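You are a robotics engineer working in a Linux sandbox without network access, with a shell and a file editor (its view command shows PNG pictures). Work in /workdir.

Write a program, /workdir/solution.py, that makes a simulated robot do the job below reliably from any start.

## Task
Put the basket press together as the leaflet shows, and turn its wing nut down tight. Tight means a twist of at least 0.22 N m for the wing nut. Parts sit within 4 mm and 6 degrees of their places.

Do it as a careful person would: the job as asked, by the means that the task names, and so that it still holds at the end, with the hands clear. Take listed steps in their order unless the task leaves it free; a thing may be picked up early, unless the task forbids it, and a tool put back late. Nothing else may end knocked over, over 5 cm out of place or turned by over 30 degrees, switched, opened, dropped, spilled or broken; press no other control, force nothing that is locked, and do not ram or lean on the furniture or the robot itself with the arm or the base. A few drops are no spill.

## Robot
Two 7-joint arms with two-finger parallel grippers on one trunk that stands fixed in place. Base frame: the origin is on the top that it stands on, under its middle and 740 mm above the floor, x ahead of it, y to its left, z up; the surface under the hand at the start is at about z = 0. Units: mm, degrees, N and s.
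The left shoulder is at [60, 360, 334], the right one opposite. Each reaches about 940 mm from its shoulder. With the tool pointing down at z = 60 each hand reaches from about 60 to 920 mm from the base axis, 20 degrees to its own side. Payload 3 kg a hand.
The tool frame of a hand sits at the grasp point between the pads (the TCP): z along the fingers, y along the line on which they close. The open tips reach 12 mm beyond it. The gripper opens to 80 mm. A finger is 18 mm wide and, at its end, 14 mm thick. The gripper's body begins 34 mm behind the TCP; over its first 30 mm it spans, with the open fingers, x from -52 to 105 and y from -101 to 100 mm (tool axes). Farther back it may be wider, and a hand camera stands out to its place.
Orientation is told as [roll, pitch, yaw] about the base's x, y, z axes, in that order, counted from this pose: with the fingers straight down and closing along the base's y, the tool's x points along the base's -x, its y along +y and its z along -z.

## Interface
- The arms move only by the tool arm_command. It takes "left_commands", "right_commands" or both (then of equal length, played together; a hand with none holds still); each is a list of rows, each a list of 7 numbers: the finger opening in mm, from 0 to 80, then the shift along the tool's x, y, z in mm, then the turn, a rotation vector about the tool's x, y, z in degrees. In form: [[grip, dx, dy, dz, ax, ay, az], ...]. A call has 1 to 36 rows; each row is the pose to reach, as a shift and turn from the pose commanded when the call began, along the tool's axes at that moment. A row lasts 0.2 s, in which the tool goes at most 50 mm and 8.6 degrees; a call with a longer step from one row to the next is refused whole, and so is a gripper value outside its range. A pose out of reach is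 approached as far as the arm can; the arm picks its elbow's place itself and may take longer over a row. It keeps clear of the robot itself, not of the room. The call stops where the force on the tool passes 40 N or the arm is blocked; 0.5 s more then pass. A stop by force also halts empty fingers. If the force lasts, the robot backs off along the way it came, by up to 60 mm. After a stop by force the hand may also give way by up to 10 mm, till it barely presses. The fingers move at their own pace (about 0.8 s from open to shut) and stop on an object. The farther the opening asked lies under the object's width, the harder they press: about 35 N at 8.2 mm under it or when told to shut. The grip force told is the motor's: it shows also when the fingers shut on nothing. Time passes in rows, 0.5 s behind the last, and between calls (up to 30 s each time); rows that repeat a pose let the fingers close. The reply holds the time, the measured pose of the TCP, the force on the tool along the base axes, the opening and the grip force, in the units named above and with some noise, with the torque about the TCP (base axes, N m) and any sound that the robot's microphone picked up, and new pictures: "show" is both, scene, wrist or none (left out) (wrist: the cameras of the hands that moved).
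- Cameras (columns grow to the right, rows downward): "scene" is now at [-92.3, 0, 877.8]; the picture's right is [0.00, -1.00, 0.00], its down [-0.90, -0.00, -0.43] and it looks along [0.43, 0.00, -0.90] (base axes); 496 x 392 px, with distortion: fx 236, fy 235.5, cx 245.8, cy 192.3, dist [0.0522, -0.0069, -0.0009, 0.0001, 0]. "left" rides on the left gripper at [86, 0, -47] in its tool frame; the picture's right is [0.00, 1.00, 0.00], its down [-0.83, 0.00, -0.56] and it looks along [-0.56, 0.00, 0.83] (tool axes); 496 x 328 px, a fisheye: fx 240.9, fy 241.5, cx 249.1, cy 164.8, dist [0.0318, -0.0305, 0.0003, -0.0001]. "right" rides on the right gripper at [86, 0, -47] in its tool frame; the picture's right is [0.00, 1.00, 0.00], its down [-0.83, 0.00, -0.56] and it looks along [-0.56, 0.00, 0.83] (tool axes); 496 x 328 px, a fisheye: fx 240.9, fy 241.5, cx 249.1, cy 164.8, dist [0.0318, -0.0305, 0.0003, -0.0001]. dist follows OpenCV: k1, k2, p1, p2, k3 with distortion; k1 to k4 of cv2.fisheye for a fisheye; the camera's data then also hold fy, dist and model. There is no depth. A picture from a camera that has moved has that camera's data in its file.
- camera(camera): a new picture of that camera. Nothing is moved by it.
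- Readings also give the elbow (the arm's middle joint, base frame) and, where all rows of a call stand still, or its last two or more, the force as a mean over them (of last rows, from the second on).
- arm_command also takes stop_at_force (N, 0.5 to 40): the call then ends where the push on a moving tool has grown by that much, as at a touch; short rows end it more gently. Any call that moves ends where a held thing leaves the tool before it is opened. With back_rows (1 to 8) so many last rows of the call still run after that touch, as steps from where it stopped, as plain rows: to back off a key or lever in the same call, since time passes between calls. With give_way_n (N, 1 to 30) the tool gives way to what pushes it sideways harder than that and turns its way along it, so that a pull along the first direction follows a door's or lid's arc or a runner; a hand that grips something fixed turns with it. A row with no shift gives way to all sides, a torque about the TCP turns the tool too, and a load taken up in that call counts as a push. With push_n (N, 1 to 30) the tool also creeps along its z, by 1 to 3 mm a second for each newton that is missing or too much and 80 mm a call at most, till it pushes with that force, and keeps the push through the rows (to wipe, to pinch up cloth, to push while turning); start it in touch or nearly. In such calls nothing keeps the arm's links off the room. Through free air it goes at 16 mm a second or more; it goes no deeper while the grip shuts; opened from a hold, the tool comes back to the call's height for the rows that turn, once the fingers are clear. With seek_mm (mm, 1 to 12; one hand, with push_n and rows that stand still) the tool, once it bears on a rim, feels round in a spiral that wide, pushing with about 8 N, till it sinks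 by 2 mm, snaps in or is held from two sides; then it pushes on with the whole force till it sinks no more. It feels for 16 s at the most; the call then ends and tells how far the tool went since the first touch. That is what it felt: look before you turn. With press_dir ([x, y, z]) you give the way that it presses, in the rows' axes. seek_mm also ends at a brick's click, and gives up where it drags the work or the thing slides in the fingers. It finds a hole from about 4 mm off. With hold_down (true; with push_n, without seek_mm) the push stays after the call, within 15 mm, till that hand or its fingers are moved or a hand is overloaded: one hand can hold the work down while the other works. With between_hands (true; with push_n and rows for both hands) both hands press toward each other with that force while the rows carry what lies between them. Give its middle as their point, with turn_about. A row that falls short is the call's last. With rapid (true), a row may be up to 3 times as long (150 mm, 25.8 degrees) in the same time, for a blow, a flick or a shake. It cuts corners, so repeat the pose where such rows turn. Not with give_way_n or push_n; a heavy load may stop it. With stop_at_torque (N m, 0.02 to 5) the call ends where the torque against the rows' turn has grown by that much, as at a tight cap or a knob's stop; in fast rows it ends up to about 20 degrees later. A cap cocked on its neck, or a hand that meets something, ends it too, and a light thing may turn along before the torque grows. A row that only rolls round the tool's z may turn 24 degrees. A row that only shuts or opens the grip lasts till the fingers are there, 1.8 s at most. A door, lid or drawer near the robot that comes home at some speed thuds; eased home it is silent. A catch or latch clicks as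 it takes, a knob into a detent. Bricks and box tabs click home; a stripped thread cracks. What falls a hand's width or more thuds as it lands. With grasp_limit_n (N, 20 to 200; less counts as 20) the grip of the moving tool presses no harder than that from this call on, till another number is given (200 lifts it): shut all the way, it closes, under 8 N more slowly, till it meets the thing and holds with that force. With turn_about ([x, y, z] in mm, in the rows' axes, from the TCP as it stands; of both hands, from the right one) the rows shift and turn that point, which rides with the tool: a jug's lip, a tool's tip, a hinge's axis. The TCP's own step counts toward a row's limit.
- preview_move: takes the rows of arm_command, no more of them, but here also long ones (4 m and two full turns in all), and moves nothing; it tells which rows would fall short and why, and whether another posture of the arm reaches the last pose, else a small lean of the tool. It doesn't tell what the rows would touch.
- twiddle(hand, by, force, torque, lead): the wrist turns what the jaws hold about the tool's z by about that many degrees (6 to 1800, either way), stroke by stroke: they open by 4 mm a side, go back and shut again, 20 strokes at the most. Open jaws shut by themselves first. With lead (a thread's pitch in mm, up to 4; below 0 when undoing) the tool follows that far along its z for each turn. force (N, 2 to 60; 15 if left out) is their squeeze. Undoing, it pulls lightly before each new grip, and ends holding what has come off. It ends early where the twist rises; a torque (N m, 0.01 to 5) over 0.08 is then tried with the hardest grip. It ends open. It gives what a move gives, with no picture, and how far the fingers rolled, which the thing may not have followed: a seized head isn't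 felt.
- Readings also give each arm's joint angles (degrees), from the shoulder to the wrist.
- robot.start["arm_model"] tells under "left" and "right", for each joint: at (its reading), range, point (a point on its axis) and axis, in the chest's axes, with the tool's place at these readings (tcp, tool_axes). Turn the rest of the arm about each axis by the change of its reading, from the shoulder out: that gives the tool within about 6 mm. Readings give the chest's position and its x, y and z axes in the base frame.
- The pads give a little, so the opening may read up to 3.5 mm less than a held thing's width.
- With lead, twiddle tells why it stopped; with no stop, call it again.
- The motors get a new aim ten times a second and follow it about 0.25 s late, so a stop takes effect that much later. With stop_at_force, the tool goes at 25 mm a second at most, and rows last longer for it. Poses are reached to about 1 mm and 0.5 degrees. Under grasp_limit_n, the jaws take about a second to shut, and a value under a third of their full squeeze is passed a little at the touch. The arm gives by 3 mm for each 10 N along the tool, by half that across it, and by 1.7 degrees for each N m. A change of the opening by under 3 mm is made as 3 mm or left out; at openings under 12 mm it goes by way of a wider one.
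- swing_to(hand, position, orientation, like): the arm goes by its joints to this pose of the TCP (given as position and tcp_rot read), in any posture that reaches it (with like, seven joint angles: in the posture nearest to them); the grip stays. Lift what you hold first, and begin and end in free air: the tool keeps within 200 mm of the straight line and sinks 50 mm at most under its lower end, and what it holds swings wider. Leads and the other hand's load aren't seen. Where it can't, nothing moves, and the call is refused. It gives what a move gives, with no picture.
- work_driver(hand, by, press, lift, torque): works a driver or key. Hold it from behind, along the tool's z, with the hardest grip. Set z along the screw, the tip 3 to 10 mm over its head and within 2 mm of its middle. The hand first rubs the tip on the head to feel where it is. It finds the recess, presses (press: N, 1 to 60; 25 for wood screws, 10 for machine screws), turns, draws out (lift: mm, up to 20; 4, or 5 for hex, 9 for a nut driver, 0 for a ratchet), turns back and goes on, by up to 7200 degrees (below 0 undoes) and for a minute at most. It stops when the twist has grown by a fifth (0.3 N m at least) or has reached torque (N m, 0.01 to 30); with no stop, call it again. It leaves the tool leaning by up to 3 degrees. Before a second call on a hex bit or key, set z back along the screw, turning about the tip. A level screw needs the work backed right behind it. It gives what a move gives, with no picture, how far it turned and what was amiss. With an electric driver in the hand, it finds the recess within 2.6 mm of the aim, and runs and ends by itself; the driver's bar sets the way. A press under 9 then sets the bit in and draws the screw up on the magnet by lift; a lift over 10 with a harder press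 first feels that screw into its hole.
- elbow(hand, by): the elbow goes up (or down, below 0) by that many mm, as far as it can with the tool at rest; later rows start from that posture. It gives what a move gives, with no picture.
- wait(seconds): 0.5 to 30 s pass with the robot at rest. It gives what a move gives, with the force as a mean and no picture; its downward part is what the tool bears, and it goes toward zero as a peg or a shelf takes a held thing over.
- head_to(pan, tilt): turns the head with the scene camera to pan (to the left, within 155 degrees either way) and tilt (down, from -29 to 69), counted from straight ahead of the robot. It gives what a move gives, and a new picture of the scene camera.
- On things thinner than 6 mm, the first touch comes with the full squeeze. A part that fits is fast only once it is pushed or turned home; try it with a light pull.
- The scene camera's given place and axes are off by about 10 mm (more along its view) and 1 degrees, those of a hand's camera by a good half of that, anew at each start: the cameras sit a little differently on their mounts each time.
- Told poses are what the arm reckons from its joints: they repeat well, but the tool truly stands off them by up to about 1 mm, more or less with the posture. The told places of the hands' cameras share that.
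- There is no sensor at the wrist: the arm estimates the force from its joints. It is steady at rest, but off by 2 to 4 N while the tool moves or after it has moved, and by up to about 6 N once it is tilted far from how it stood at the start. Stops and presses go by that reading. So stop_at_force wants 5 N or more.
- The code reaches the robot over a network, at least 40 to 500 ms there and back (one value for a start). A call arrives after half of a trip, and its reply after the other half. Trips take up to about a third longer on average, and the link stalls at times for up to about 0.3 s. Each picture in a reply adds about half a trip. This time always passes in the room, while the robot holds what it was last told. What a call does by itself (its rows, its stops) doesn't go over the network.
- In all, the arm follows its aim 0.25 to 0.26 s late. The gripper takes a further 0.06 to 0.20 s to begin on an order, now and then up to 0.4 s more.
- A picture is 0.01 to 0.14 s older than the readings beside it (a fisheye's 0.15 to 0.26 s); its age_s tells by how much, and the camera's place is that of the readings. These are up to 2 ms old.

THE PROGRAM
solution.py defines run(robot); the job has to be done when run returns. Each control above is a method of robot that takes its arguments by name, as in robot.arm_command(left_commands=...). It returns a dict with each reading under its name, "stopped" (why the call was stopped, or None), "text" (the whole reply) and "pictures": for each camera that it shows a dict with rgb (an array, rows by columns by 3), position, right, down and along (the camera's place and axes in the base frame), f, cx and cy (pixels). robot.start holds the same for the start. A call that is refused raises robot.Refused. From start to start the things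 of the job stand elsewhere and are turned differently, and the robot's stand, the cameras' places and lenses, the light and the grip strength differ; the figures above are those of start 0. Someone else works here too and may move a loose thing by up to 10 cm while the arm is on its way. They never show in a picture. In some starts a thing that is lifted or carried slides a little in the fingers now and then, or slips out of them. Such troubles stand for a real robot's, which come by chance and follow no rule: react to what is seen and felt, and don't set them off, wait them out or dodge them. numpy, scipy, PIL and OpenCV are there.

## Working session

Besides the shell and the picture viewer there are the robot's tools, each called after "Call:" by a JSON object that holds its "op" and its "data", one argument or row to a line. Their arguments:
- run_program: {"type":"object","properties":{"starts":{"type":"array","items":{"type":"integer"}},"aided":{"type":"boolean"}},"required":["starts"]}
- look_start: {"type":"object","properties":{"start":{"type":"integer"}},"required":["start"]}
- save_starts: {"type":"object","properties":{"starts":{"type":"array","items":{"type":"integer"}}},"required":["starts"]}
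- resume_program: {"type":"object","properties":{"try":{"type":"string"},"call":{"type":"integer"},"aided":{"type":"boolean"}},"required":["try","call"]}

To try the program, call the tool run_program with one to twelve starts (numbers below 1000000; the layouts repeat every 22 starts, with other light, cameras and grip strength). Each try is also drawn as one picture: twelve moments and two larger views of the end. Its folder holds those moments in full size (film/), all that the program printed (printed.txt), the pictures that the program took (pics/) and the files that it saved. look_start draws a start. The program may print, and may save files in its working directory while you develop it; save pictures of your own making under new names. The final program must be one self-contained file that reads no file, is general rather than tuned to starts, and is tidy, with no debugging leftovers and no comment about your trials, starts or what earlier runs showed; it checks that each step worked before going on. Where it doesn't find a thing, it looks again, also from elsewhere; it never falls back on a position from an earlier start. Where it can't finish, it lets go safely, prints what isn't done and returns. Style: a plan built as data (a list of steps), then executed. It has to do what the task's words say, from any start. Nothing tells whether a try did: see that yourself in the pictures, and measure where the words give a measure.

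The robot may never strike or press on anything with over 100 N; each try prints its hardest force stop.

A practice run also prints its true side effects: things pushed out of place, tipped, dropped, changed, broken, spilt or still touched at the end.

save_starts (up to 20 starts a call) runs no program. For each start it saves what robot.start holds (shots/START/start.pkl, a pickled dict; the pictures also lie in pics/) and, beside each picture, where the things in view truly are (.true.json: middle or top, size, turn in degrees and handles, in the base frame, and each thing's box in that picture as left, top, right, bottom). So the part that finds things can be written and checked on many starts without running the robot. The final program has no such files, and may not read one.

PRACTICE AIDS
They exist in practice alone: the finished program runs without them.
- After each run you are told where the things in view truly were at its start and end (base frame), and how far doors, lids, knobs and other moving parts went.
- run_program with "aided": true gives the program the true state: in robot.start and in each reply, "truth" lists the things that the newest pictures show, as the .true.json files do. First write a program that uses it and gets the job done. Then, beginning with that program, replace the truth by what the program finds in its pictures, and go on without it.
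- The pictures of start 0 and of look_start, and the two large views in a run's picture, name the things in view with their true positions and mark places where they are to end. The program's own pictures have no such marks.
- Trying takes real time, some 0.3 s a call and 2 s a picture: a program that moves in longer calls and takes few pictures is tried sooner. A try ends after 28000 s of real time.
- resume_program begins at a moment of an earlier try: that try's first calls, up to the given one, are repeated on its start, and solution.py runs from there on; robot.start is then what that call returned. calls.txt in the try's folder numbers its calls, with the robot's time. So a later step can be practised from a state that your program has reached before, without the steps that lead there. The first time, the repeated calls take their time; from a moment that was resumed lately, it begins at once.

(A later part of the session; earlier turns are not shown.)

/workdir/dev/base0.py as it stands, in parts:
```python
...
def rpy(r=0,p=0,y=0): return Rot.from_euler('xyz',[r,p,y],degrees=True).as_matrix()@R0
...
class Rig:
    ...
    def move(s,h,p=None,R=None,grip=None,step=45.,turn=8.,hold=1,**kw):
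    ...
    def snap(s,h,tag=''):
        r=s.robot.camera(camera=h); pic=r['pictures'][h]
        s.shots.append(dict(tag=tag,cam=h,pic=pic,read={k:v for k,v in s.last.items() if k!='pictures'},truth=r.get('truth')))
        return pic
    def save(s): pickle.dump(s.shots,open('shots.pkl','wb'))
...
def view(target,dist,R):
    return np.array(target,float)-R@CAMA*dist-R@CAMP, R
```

View /tmp/m1.png

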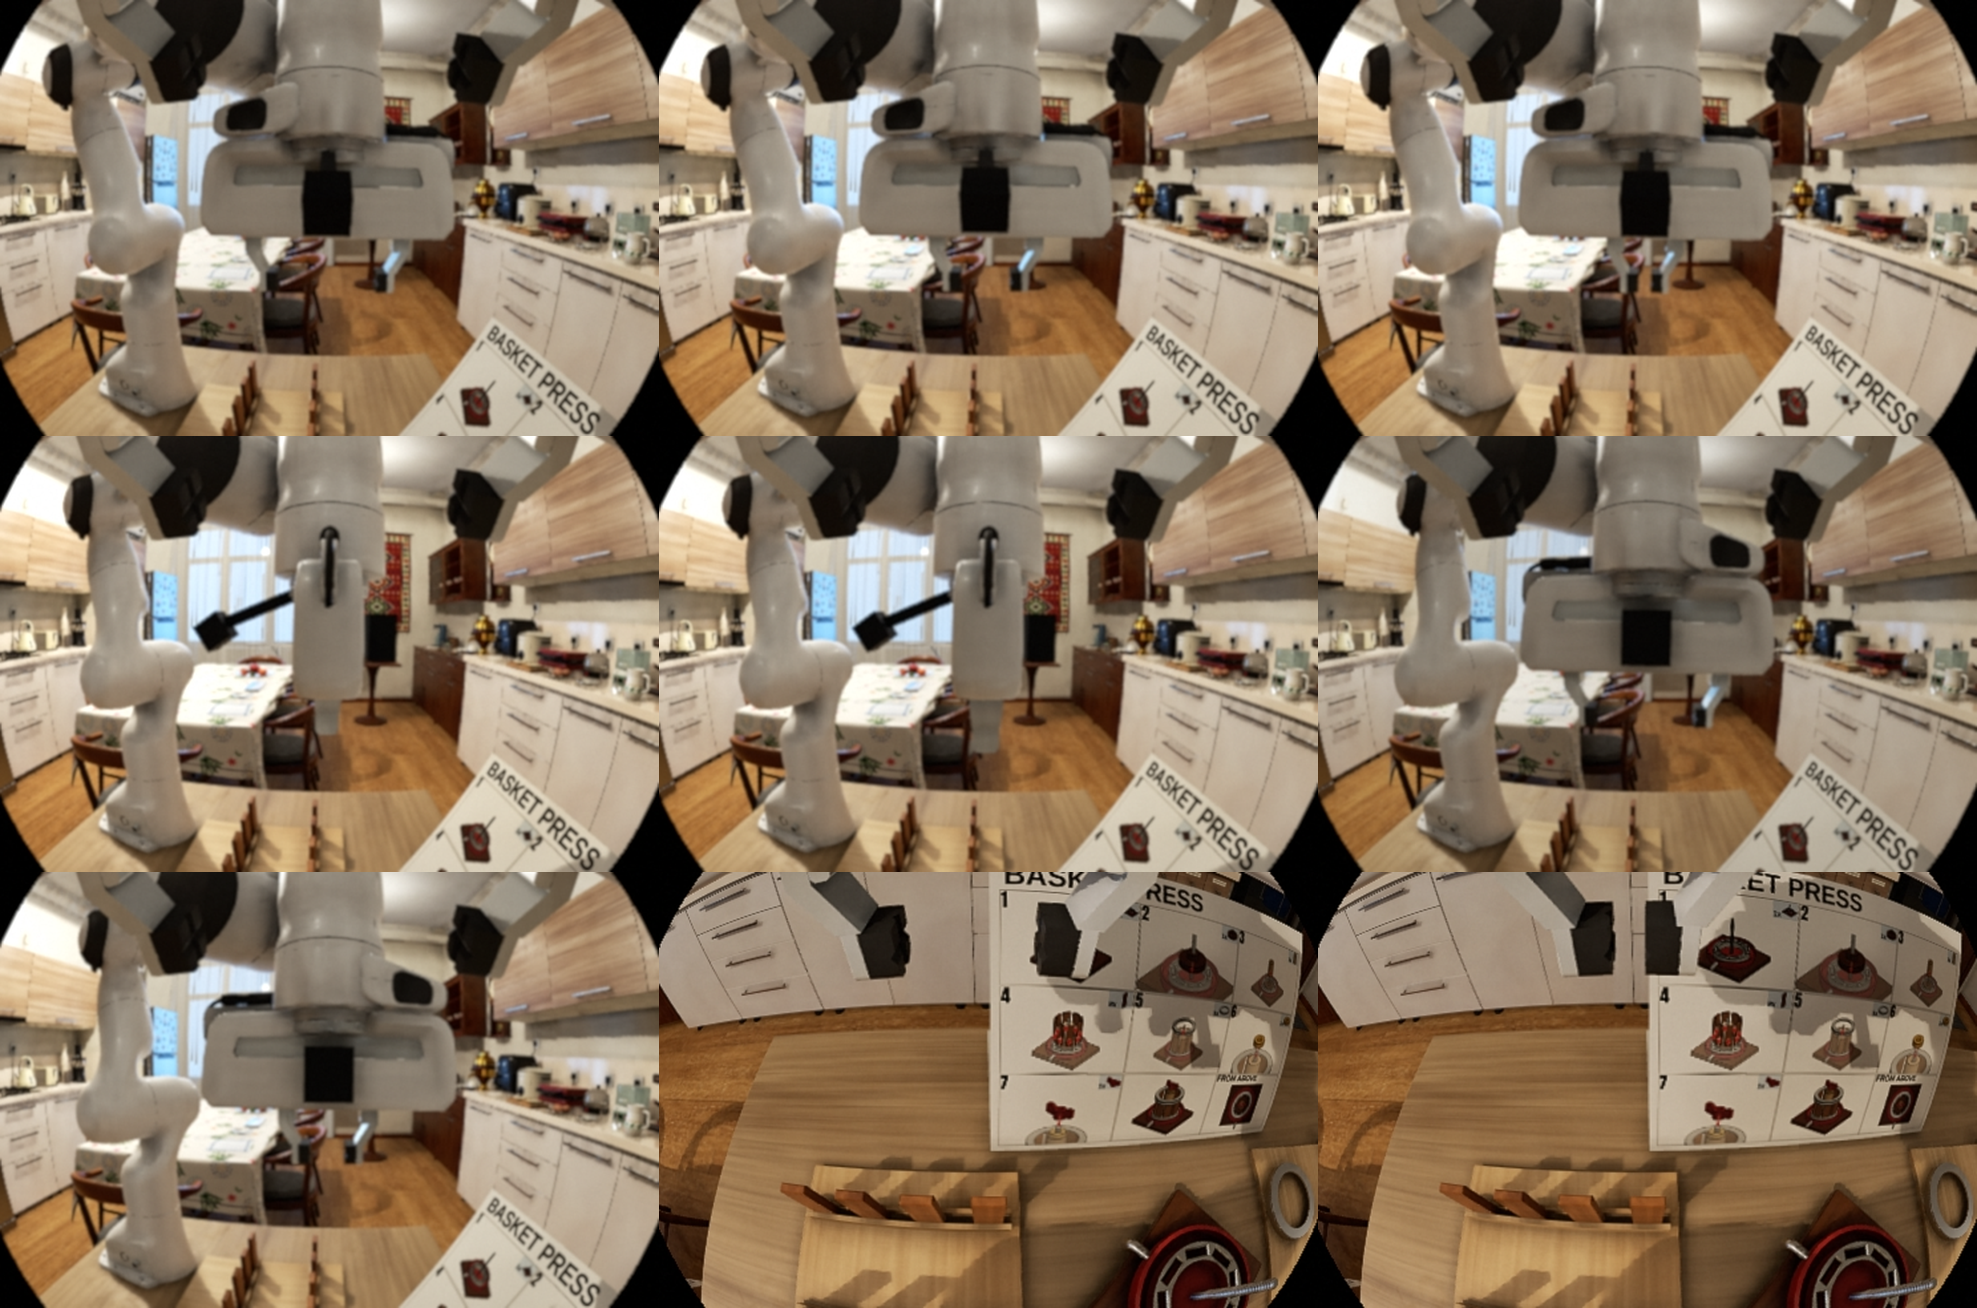

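View /tmp/m2.png

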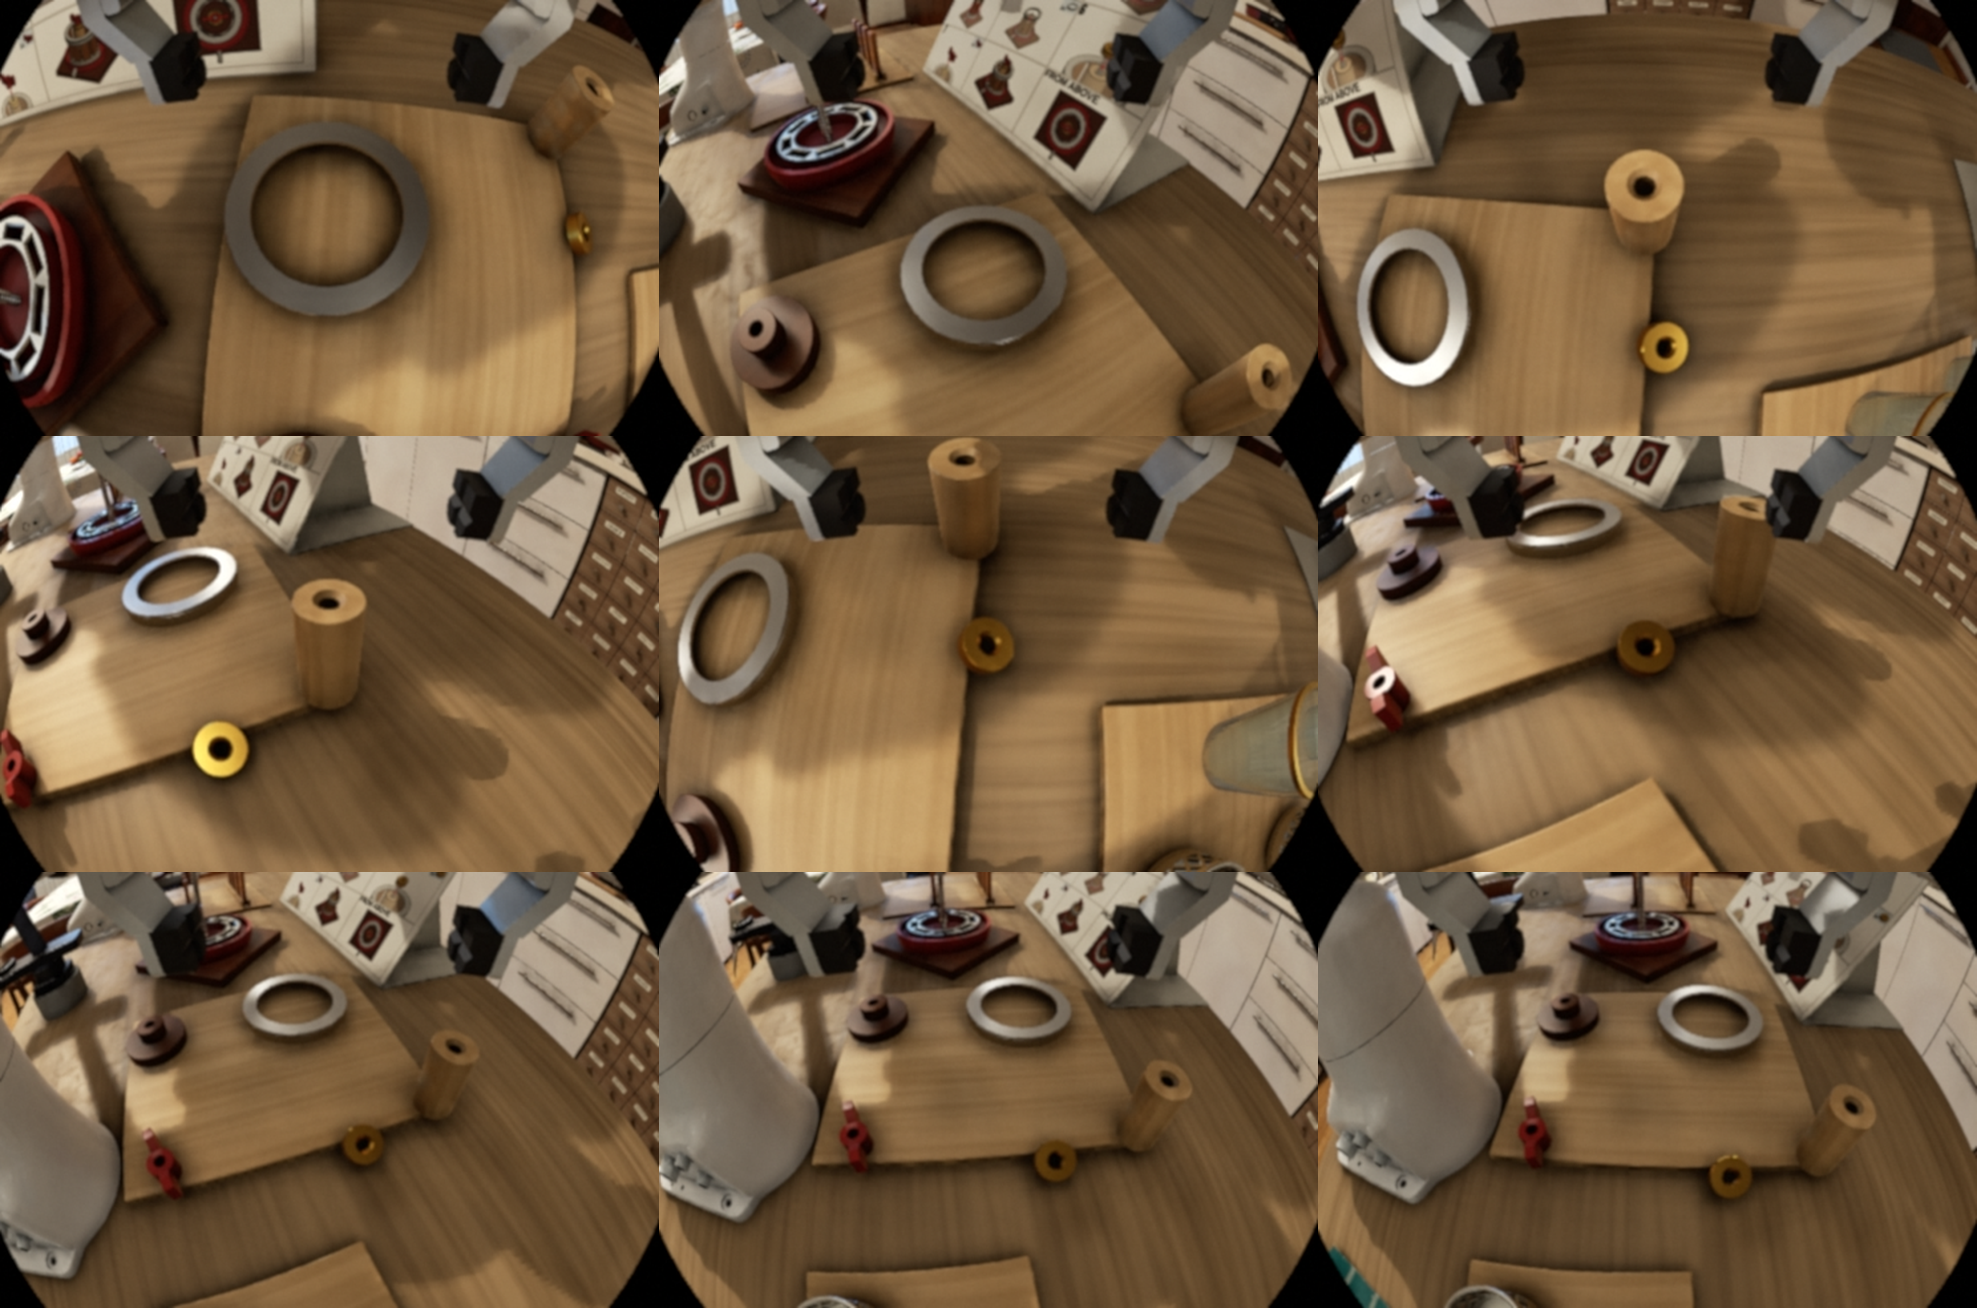

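```bash
cd /workdir; cat > dev/kin0.py <<'E'
import numpy as np, pickle
from scipy.spatial.transform import Rotation as Rot
np.set_printoptions(precision=2,suppress=True,linewidth=150)
for s in (0,1,7):
  d=pickle.load(open(f'shots/{s}/start.pkl','rb'))
  for h in ('left','right'):
    m=d['arm_model'][h]
    # zero pose
    T=np.eye(4); P=[];A=[]
    for i in range(7):
        p=np.array(m['point'][i]);a=np.array(m['axis'][i]);a/=np.linalg.norm(a)
        P.append(T[:3,:3]@p+T[:3,3]);A.append(T[:3,:3]@a)
        R=Rot.from_rotvec(a*np.radians(-m['at'][i])).as_matrix()
        M=np.eye(4);M[:3,:3]=R;M[:3,3]=p-R@p;T=T@M
    if s==0: print(np.c_[P,A])
    print(s,h,T[:3,:3]@m['tcp']+T[:3,3],(T[:3,:3]@np.array(m['tool_axes']).T).T.ravel(),d['chest position'])
E
python3 dev/kin0.py
cat > dev/cam0.py <<'E'
import numpy as np, cv2, pickle
from scipy.spatial.transform import Rotation as Rot
from scipy.optimize import least_squares
np.set_printoptions(precision=2,suppress=True,linewidth=150)
def pose(pic,c=np.zeros(6)):
    R=np.c_[pic['right'],pic['down'],pic['along']]
    return np.array(pic['position'])+R@c[:3], R@Rot.from_rotvec(np.radians(c[3:])).as_matrix()
def proj(pic,X,c=np.zeros(6)):
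    p,R=pose(pic,c); v=(np.atleast_2d(X)-p)@R
    r=np.hypot(v[:,0],v[:,1])+1e-9; t=np.arctan2(r,v[:,2]); k=pic['dist']
    d=t*(1+k[0]*t**2+k[1]*t**4+k[2]*t**6+k[3]*t**8)
    return np.c_[pic['cx']+pic['f']*d*v[:,0]/r,pic['cy']+pic['fy']*d*v[:,1]/r]
def rays(pic,uv,c=np.zeros(6)):
    uv=np.atleast_2d(uv).astype(float);x=(uv[:,0]-pic['cx'])/pic['f'];y=(uv[:,1]-pic['cy'])/pic['fy'];d=np.hypot(x,y)+1e-9;t=d.copy();k=pic['dist']
    for _ in range(12): t=d/(1+k[0]*t**2+k[1]*t**4+k[2]*t**6+k[3]*t**8)
    p,R=pose(pic,c)
    return p,np.c_[np.sin(t)*x/d,np.sin(t)*y/d,np.cos(t)]@R.T
def calib(pics):
    sift=cv2.SIFT_create(contrastThreshold=0.02);F=[]
    for p in pics:
        g=cv2.cvtColor(p['rgb'],cv2.COLOR_RGB2GRAY);m=np.zeros_like(g);cv2.circle(m,(248,164),235,255,-1);m[240:]=0
        k,d=cv2.SIFT_create(contrastThreshold=0.02,enable_precise_upscale=True).detectAndCompute(g,m);F.append((np.array([q.pt for q in k]),d))
    M=[]
    def epi(i,j,a,b,c):
        p,u=rays(pics[i],a,c);q,v=rays(pics[j],b,c);t=(q-p)/np.linalg.norm(q-p)
        n1=np.cross(t,u);n2=np.cross(t,v)
        return 241*(n1*v).sum(1)/np.sqrt((n1**2).sum(1)+(n2**2).sum(1))
    for i in range(len(pics)):
        for j in range(i):
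            if np.linalg.norm(pics[i]['position']-pics[j]['position'])<30: continue
            mm=[m for m,n in cv2.BFMatcher().knnMatch(F[i][1],F[j][1],k=2) if m.distance<.7*n.distance]
            if len(mm)<8: continue
            a=F[i][0][[m.queryIdx for m in mm]];b=F[j][0][[m.trainIdx for m in mm]]
            ok=abs(epi(i,j,a,b,np.zeros(6)))<8
            if ok.sum()>7: M.append((i,j,a[ok],b[ok]))
    f=lambda c:np.concatenate([epi(*m,c) for m in M]+[c/[5,5,5,.5,.5,.5]*.3])
    r=least_squares(f,np.zeros(6),loss='cauchy',f_scale=.5)
    print(len(M),len(r.fun),r.x,np.median(abs(f(np.zeros(6)))),np.median(abs(r.fun)))
    return r.x
if __name__=='__main__':
    S=pickle.load(open('runs/003_start0/shots.pkl','rb')); calib([s['pic'] for s in S]); calib([s['pic'] for s in S[7:]]);calib([s['pic'] for s in S[10:]])
    S=pickle.load(open('runs/004_start0/shots.pkl','rb')); calib([s['pic'] for s in S if s['cam']=='right'][6:])
E
python3 dev/cam0.py
```

```text
[[ 60.   360.     0.     0.     0.    -1.  ]
 [ 60.   360.     0.    -0.     1.     0.  ]
 [ 60.04 360.03 316.07  -0.     0.    -1.  ]
 [142.52 359.98 315.99  -0.     1.     0.  ]
 [ 60.06 360.   699.94  -0.     0.    -1.  ]
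 [ 60.06 360.   699.94  -0.     1.     0.  ]
 [-28.   359.95 806.94  -0.     0.    -1.  ]]
0 left [-28.01 359.98 906.94] [ 1.  0. -0. -0.  1.  0.  0. -0.  1.] [-0.0, -0.1, 333.9]
[[  60.   -360.      0.      0.      0.      1.  ]
 [  60.   -360.      0.     -0.      1.      0.  ]
 [  59.95 -359.94  316.04   -0.      0.      1.  ]
 [ 142.46 -360.01  316.09   -0.      1.     -0.  ]
 [  59.95 -360.01  700.1    -0.     -0.      1.  ]
 [  59.95 -360.01  700.1    -0.      1.      0.  ]
 [ -28.08 -360.    807.09   -0.     -0.      1.  ]]
0 right [ -28.1  -360.04  907.09] [ 1. -0.  0.  0.  1.  0. -0. -0.  1.] [-0.0, -0.1, 333.9]
1 left [-27.89 360.02 907.1 ] [ 1. -0. -0.  0.  1.  0.  0. -0.  1.] [-0.1, 0.0, 333.9]
1 right [ -27.85 -360.02  907.1 ] [ 1. -0. -0.  0.  1. -0.  0.  0.  1.] [-0.1, 0.0, 333.9]
7 left [-28.04 359.96 907.07] [ 1. -0.  0.  0.  1.  0. -0. -0.  1.] [0.0, 0.0, 334.1]
7 right [ -27.92 -360.06  906.93] [ 1.  0. -0. -0.  1.  0.  0. -0.  1.] [0.0, 0.0, 334.1]
57 1499 [-5.03 -0.66  4.26 -0.21  0.38 -0.12] 0.9518420495312028 0.3952113439950272
16 399 [-5.03  0.44  3.34 -0.08  0.36 -0.15] 1.623215082451111 0.3054002563003474
6 162 [ -6.37 -33.55  -0.41  -0.04   0.23   0.1 ] 1.8363947529740834 0.48087133541406624
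8 143 [-2.6   3.12  4.36  1.31 -0.32 -0.28] 0.5173325364242738 0.2731769196957712
```

```bash
cd /workdir; cat dev/base0.py > solution.py; cat >> solution.py <<'E'
def run(robot):
    g=Rig(robot)
    T={t['name']:t for t in robot.start['truth']}
    C={k:np.array(v['centre']) for k,v in T.items()}
    P=C['basket press']
    g.move('right',[400,-700,450])
    g.move('left',[600,250,400])
    g.move('left',[400,200,350])
    def v(tag,c,d,pitch,yaw):
        p,R=view(c,d,rpy(0,pitch,yaw))
        q=p.copy();q[2]=max(p[2],290)
        g.move('left',q,R); g.move('left',p,R,hold=2); g.snap('left',tag); print(tag,p.round(),g.last['left_position'],g.last['left_joint angles'])
        g.move('left',q,R)
    v('stave',[380,193,60],170,10,-90)
    v('stave',[380,193,60],170,5,0)
    v('stave',[380,193,60],170,10,-40)
    v('press',[P[0]-30,P[1],35],200,25,0)
    v('press',[P[0],P[1],80],210,-25,-120)
    v('press',[P[0],P[1],140],130,-10,-90)
    v('press',[P[0],P[1],35],210,20,-180)
    v('plate',C['pressing plate'],150,15,-150)
    v('plate',C['pressing plate'],160,-20,-170)
    v('hoop',C['steel hoop'],160,15,-90)
    v('nut',C['wing nut'],150,0,-150)
    v('nut',C['wing nut'],150,-25,-150)
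    v('nut',C['wing nut'],150,-10,-125)
    v('collar',C['brass collar'],150,0,-90)
    v('block',C['pressing block'],160,-10,-60)
    g.save()
E
```

```text
(no output)
```

Call:
{"op": "run_program", "data": {
  "starts": [0],
  "aided": true
}}

```text
start 0: the program ran to its end; ended at 113 s after 63 calls; force stops 0; side effects: none; picture: runs/005_start0/film.png
truly, at the start (base frame, mm): basket press middle [281.0, -10.0, 77.0], turned 134.0 degrees; oak stave middle [380.0, 367.0, 53.0], turned -90.0 degrees; oak stave middle [380.0, 309.0, 53.0], turned -90.0 degrees; oak stave middle [380.0, 251.0, 53.0], turned -90.0 degrees; oak stave middle [380.0, 193.0, 53.0], turned -90.0 degrees; oak stave middle [260.0, 367.0, 53.0], turned -90.0 degrees; oak stave middle [260.0, 309.0, 53.0], turned -90.0 degrees; oak stave middle [260.0, 251.0, 53.0], turned -90.0 degrees; oak stave middle [260.0, 193.0, 53.0], turned -90.0 degrees; pressing plate middle [185.0, -229.0, 25.0], turned 25.0 degrees; steel hoop middle [347.0, -240.0, 17.0], turned 12.0 degrees; pressing block middle [414.0, -415.0, 45.0], turned 100.0 degrees; brass collar middle [335.0, -427.0, 11.0], turned -177.0 degrees; wing nut middle [181.0, -391.0, 24.0], turned -78.0 degrees; press leaflet middle [562.0, -18.0, 133.0], turned -89.0 degrees; fittings board middle [289.0, -295.0, 5.0], turned -94.0 degrees
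truly, at the end (base frame, mm): basket press middle [281.0, -10.0, 77.0], turned 134.0 degrees; oak stave middle [260.0, 309.0, 53.0], turned -90.0 degrees; oak stave middle [260.0, 251.0, 53.0], turned -90.0 degrees; oak stave middle [260.0, 193.0, 53.0], turned -90.0 degrees; pressing plate middle [185.0, -229.0, 25.0], turned 25.0 degrees; steel hoop middle [347.0, -240.0, 17.0], turned 12.0 degrees; pressing block middle [414.0, -415.0, 45.0], turned 100.0 degrees; brass collar middle [335.0, -427.0, 11.0], turned -177.0 degrees; wing nut middle [181.0, -391.0, 24.0], turned -78.0 degrees; fittings board middle [289.0, -295.0, 5.0], turned -94.0 degrees; gilt-rimmed glass middle [262.0, -585.0, 51.0], turned -90.0 degrees; glass holder middle [178.0, -558.0, 38.0], turned -90.0 degrees; glass board middle [220.0, -620.0, 5.0], turned -90.0 degrees; gilt-rimmed glass middle [262.0, -705.0, 51.0], turned -90.0 degrees; glass holder middle [178.0, -678.0, 38.0], turned -90.0 degrees
stave [380. 186. 154.] [380.0, 186.9, 153.3] [27.7, -8.9, 2.9, 159.0, -14.2, 35.7, -47.5]
stave [379. 193. 154.] [379.2, 193.7, 154.3] [14.7, -10.4, 13.2, 160.2, 7.9, 34.5, 20.8]
stave [385. 189. 154.] [385.2, 188.0, 154.3] [19.9, -6.7, 8.9, 155.1, -1.8, 41.4, -9.9]
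press [277. -10. 154.] [277.4, -10.1, 154.0] [28.3, 6.0, 24.8, 140.0, 22.3, 51.9, 36.8]
press [322.  61. 181.] [322.6, 62.3, 181.2] [49.3, -10.5, -5.7, 157.4, 43.5, 34.6, -112.8]
press [281. -12. 202.] [281.2, -12.2, 201.9] [38.9, -10.5, 20.9, 154.3, 19.3, 28.1, -47.0]
press [268. -10. 165.] [267.2, -9.0, 165.3] [36.3, -5.4, 26.2, 155.1, -38.9, 25.3, -82.5]
plate [ 166. -240.   99.] [189.2, -191.3, 286.7] [48.2, 9.8, 34.6, 114.5, -23.6, 64.2, -62.2]
plate [ 217. -223.  104.] [216.4, -221.6, 102.9] [39.4, 35.2, 33.1, 113.3, 1.9, 40.5, -103.3]
hoop [ 347. -258.  100.] [347.9, -258.4, 100.0] [55.6, 48.7, 14.9, 79.1, -18.7, 68.4, -14.2]
nut [ 179. -392.  101.] [228.4, -353.3, 286.5] [60.9, 42.7, 26.4, 65.1, -20.3, 80.0, -46.6]
nut [ 208. -376.   95.] [207.8, -374.6, 94.9] [40.1, 63.6, 47.5, 80.2, -23.5, 45.8, -68.6]
nut [ 188. -381.  100.] [195.5, -379.3, 204.4] [29.8, 80.4, 85.9, 77.2, -71.2, 74.7, -29.2]
collar [ 335. -429.   88.] [300.8, -414.5, 218.4] [57.9, 77.2, 66.3, 25.8, -61.1, 88.5, -18.9]
block [ 405. -399.  128.] [403.8, -399.6, 127.7] [46.1, 77.8, 54.0, 40.9, -57.2, 67.7, 19.7]
```

```bash
cd /workdir; cat > /tmp/c.py <<'E'
import pickle,cv2,numpy as np,sys
sys.path.insert(0,'dev')
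from cam0 import *
S=pickle.load(open('runs/005_start0/shots.pkl','rb'))
S0=pickle.load(open('runs/003_start0/shots.pkl','rb'))
c=calib([s['pic'] for s in S+S0[7:]])
ims=[]
for k,w in ((0,200),(1,200),(3,200),(4,240),(5,120),(6,160),(8,140),(9,200),(11,100),(12,80),(13,80),(14,140)):
    im=S[k]['pic']['rgb'][::-1,::-1]
    cx,cy=247,163
    if k==12: cx,cy=(np.array([495,327])-proj(S[k]['pic'],[181,-391,24],c)[0]).astype(int)
    if k==13: cx,cy=(np.array([495,327])-proj(S[k]['pic'],[335,-427,11],c)[0]).astype(int)
    ims.append(cv2.resize(im[cy-w//2:cy+w//2,cx-w//2:cx+w//2],(480,480),interpolation=cv2.INTER_CUBIC))
W=np.vstack([np.hstack(ims[i:i+4]) for i in (0,4,8)])
W=(255*(W/255.)**.7).astype('uint8')
cv2.imwrite('/tmp/m1.png',W[...,::-1])
E
python3 /tmp/c.py
```

```text
61 1292 [-5.11 -0.64  4.27 -0.2   0.38 -0.12] 1.4391672115907113 0.36192610229559835
```

View /tmp/m1.png

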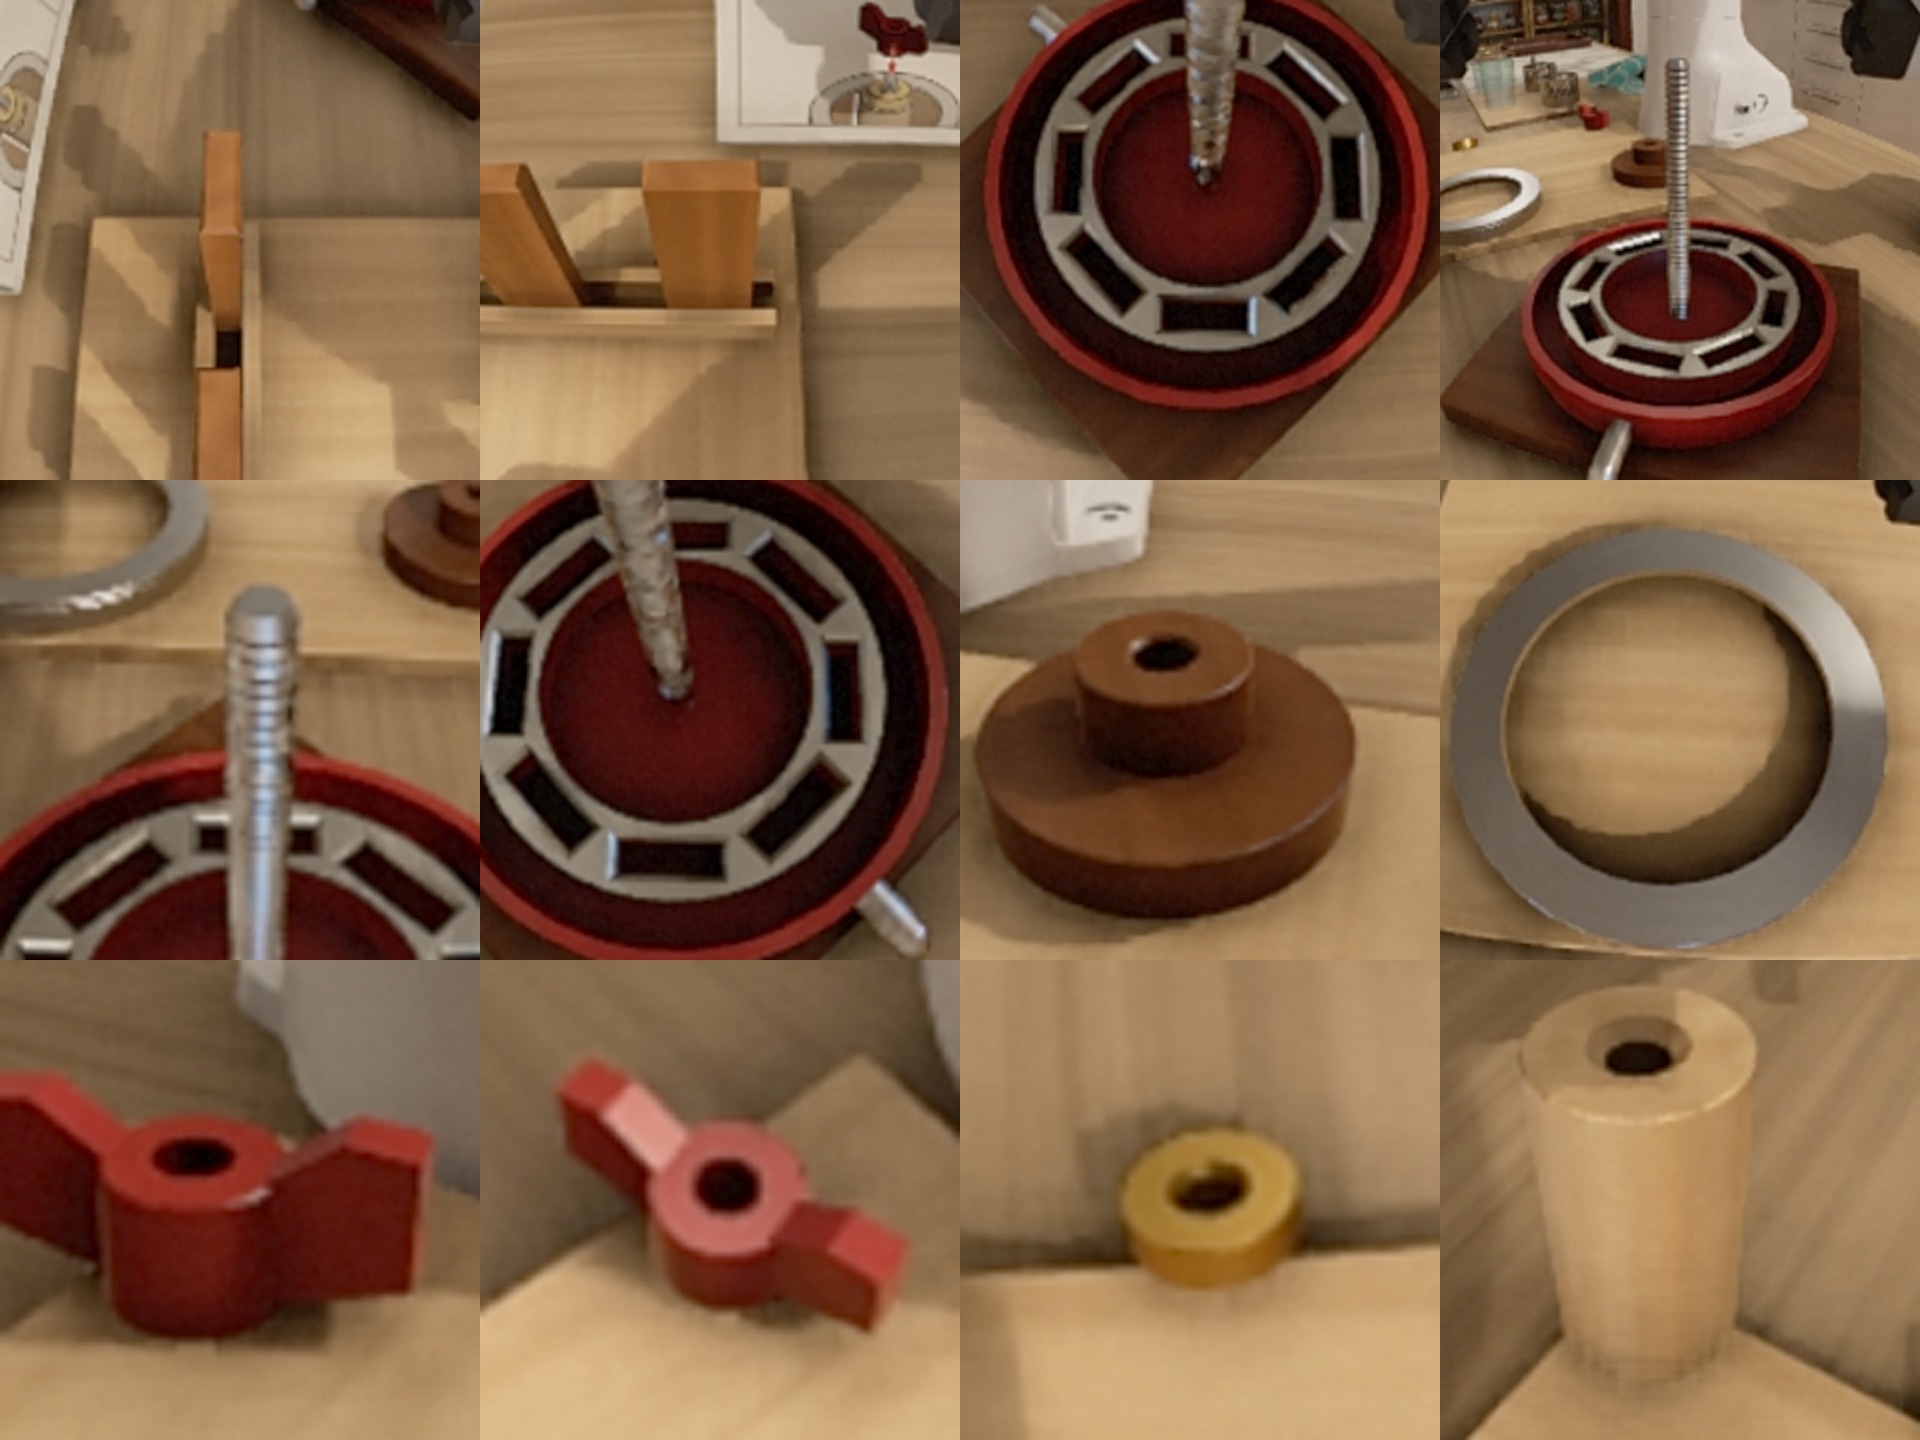

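```bash
cd /workdir; cat > dev/rect.py <<'E'
import pickle,cv2,numpy as np,sys
from cam0 import *
def rect(pic,c,o,u,v,half,res=480,grid=10,gam=.6):
    a=np.linspace(-half,half,res);U,V=np.meshgrid(a,-a)
    X=np.array(o,float)+U[...,None]*np.array(u,float)+V[...,None]*np.array(v,float)
    m=proj(pic,X.reshape(-1,3),c).reshape(res,res,2).astype('float32')
    im=cv2.remap(pic['rgb'],m,None,cv2.INTER_CUBIC)
    if not grid: return im
    im=(255*(im/255.)**gam).astype('uint8')
    for x in np.arange(-(half//grid)*grid,half+1,grid):
        for y in np.arange(-(half//grid)*grid,half+1,grid):
            cv2.circle(im,(int(round((x+half)/2/half*(res-1))),int(round((y+half)/2/half*(res-1)))),2 if x==0 and y==0 else 1,(0,255,255) if x==0 or y==0 else (0,255,0),-1)
    return im
def vert(pic,c,o,half,**k):
    p,_=pose(pic,c);d=np.array(o)-p;d[2]=0;d/=np.linalg.norm(d)
    return rect(pic,c,o,[d[1],-d[0],0],[0,0,1],half,**k)
E
cat > /tmp/c.py <<'E'
import sys; sys.path.insert(0,'dev')
from rect import *
S=[s['pic'] for s in pickle.load(open('runs/005_start0/shots.pkl','rb'))]
S0=[s['pic'] for s in pickle.load(open('runs/003_start0/shots.pkl','rb'))]
c=np.array([-5.07,-0.65,4.27,-0.2,0.38,-0.12])
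V=[S[3],S[4],S[6]]+S0[10:]
a=np.linspace(-60,60,240);r=np.hypot(*np.meshgrid(a,a));m=(r>36)&(r<60)
for z in range(28,42):
    I=[rect(p,c,[277,-14,z],[1,0,0],[0,1,0],60,240,0)[...,1][m].astype(float).clip(0,90) for p in V]
    print(z,np.corrcoef(I).mean().round(3),end='; ')
t=np.radians(134);u=[np.cos(t),np.sin(t),0];v=[-np.sin(t),np.cos(t),0]
t=np.radians(-78);un=[np.cos(t),np.sin(t),0];vn=np.array([-np.sin(t),np.cos(t),0])
A=rect(S[6],c,[274,-17,34],u,v,100,960)
B=vert(S[4],c,[274,-17,80],100,res=960)
ims=[vert(S[8],c,[185,-229,40],40),rect(S[11],c,np.array([181,-391,30])+vn*4,un,[0,0,1],40),rect(S[12],c,[181,-391,30],un,vn,40),rect(S[9],c,[347,-240,24],[1,0,0],[0,1,0],60)]
cv2.imwrite('/tmp/m1.png',np.vstack([np.hstack([A,B]),np.hstack(ims)])[...,::-1])
E
python3 /tmp/c.py
```

```text
28 0.218; 29 0.232; 30 0.25; 31 0.269; 32 0.291; 33 0.314; 34 0.342; 35 0.373; 36 0.407; 37 0.446; 38 0.49; 39 0.541; 40 0.6; 41 0.664; 
```

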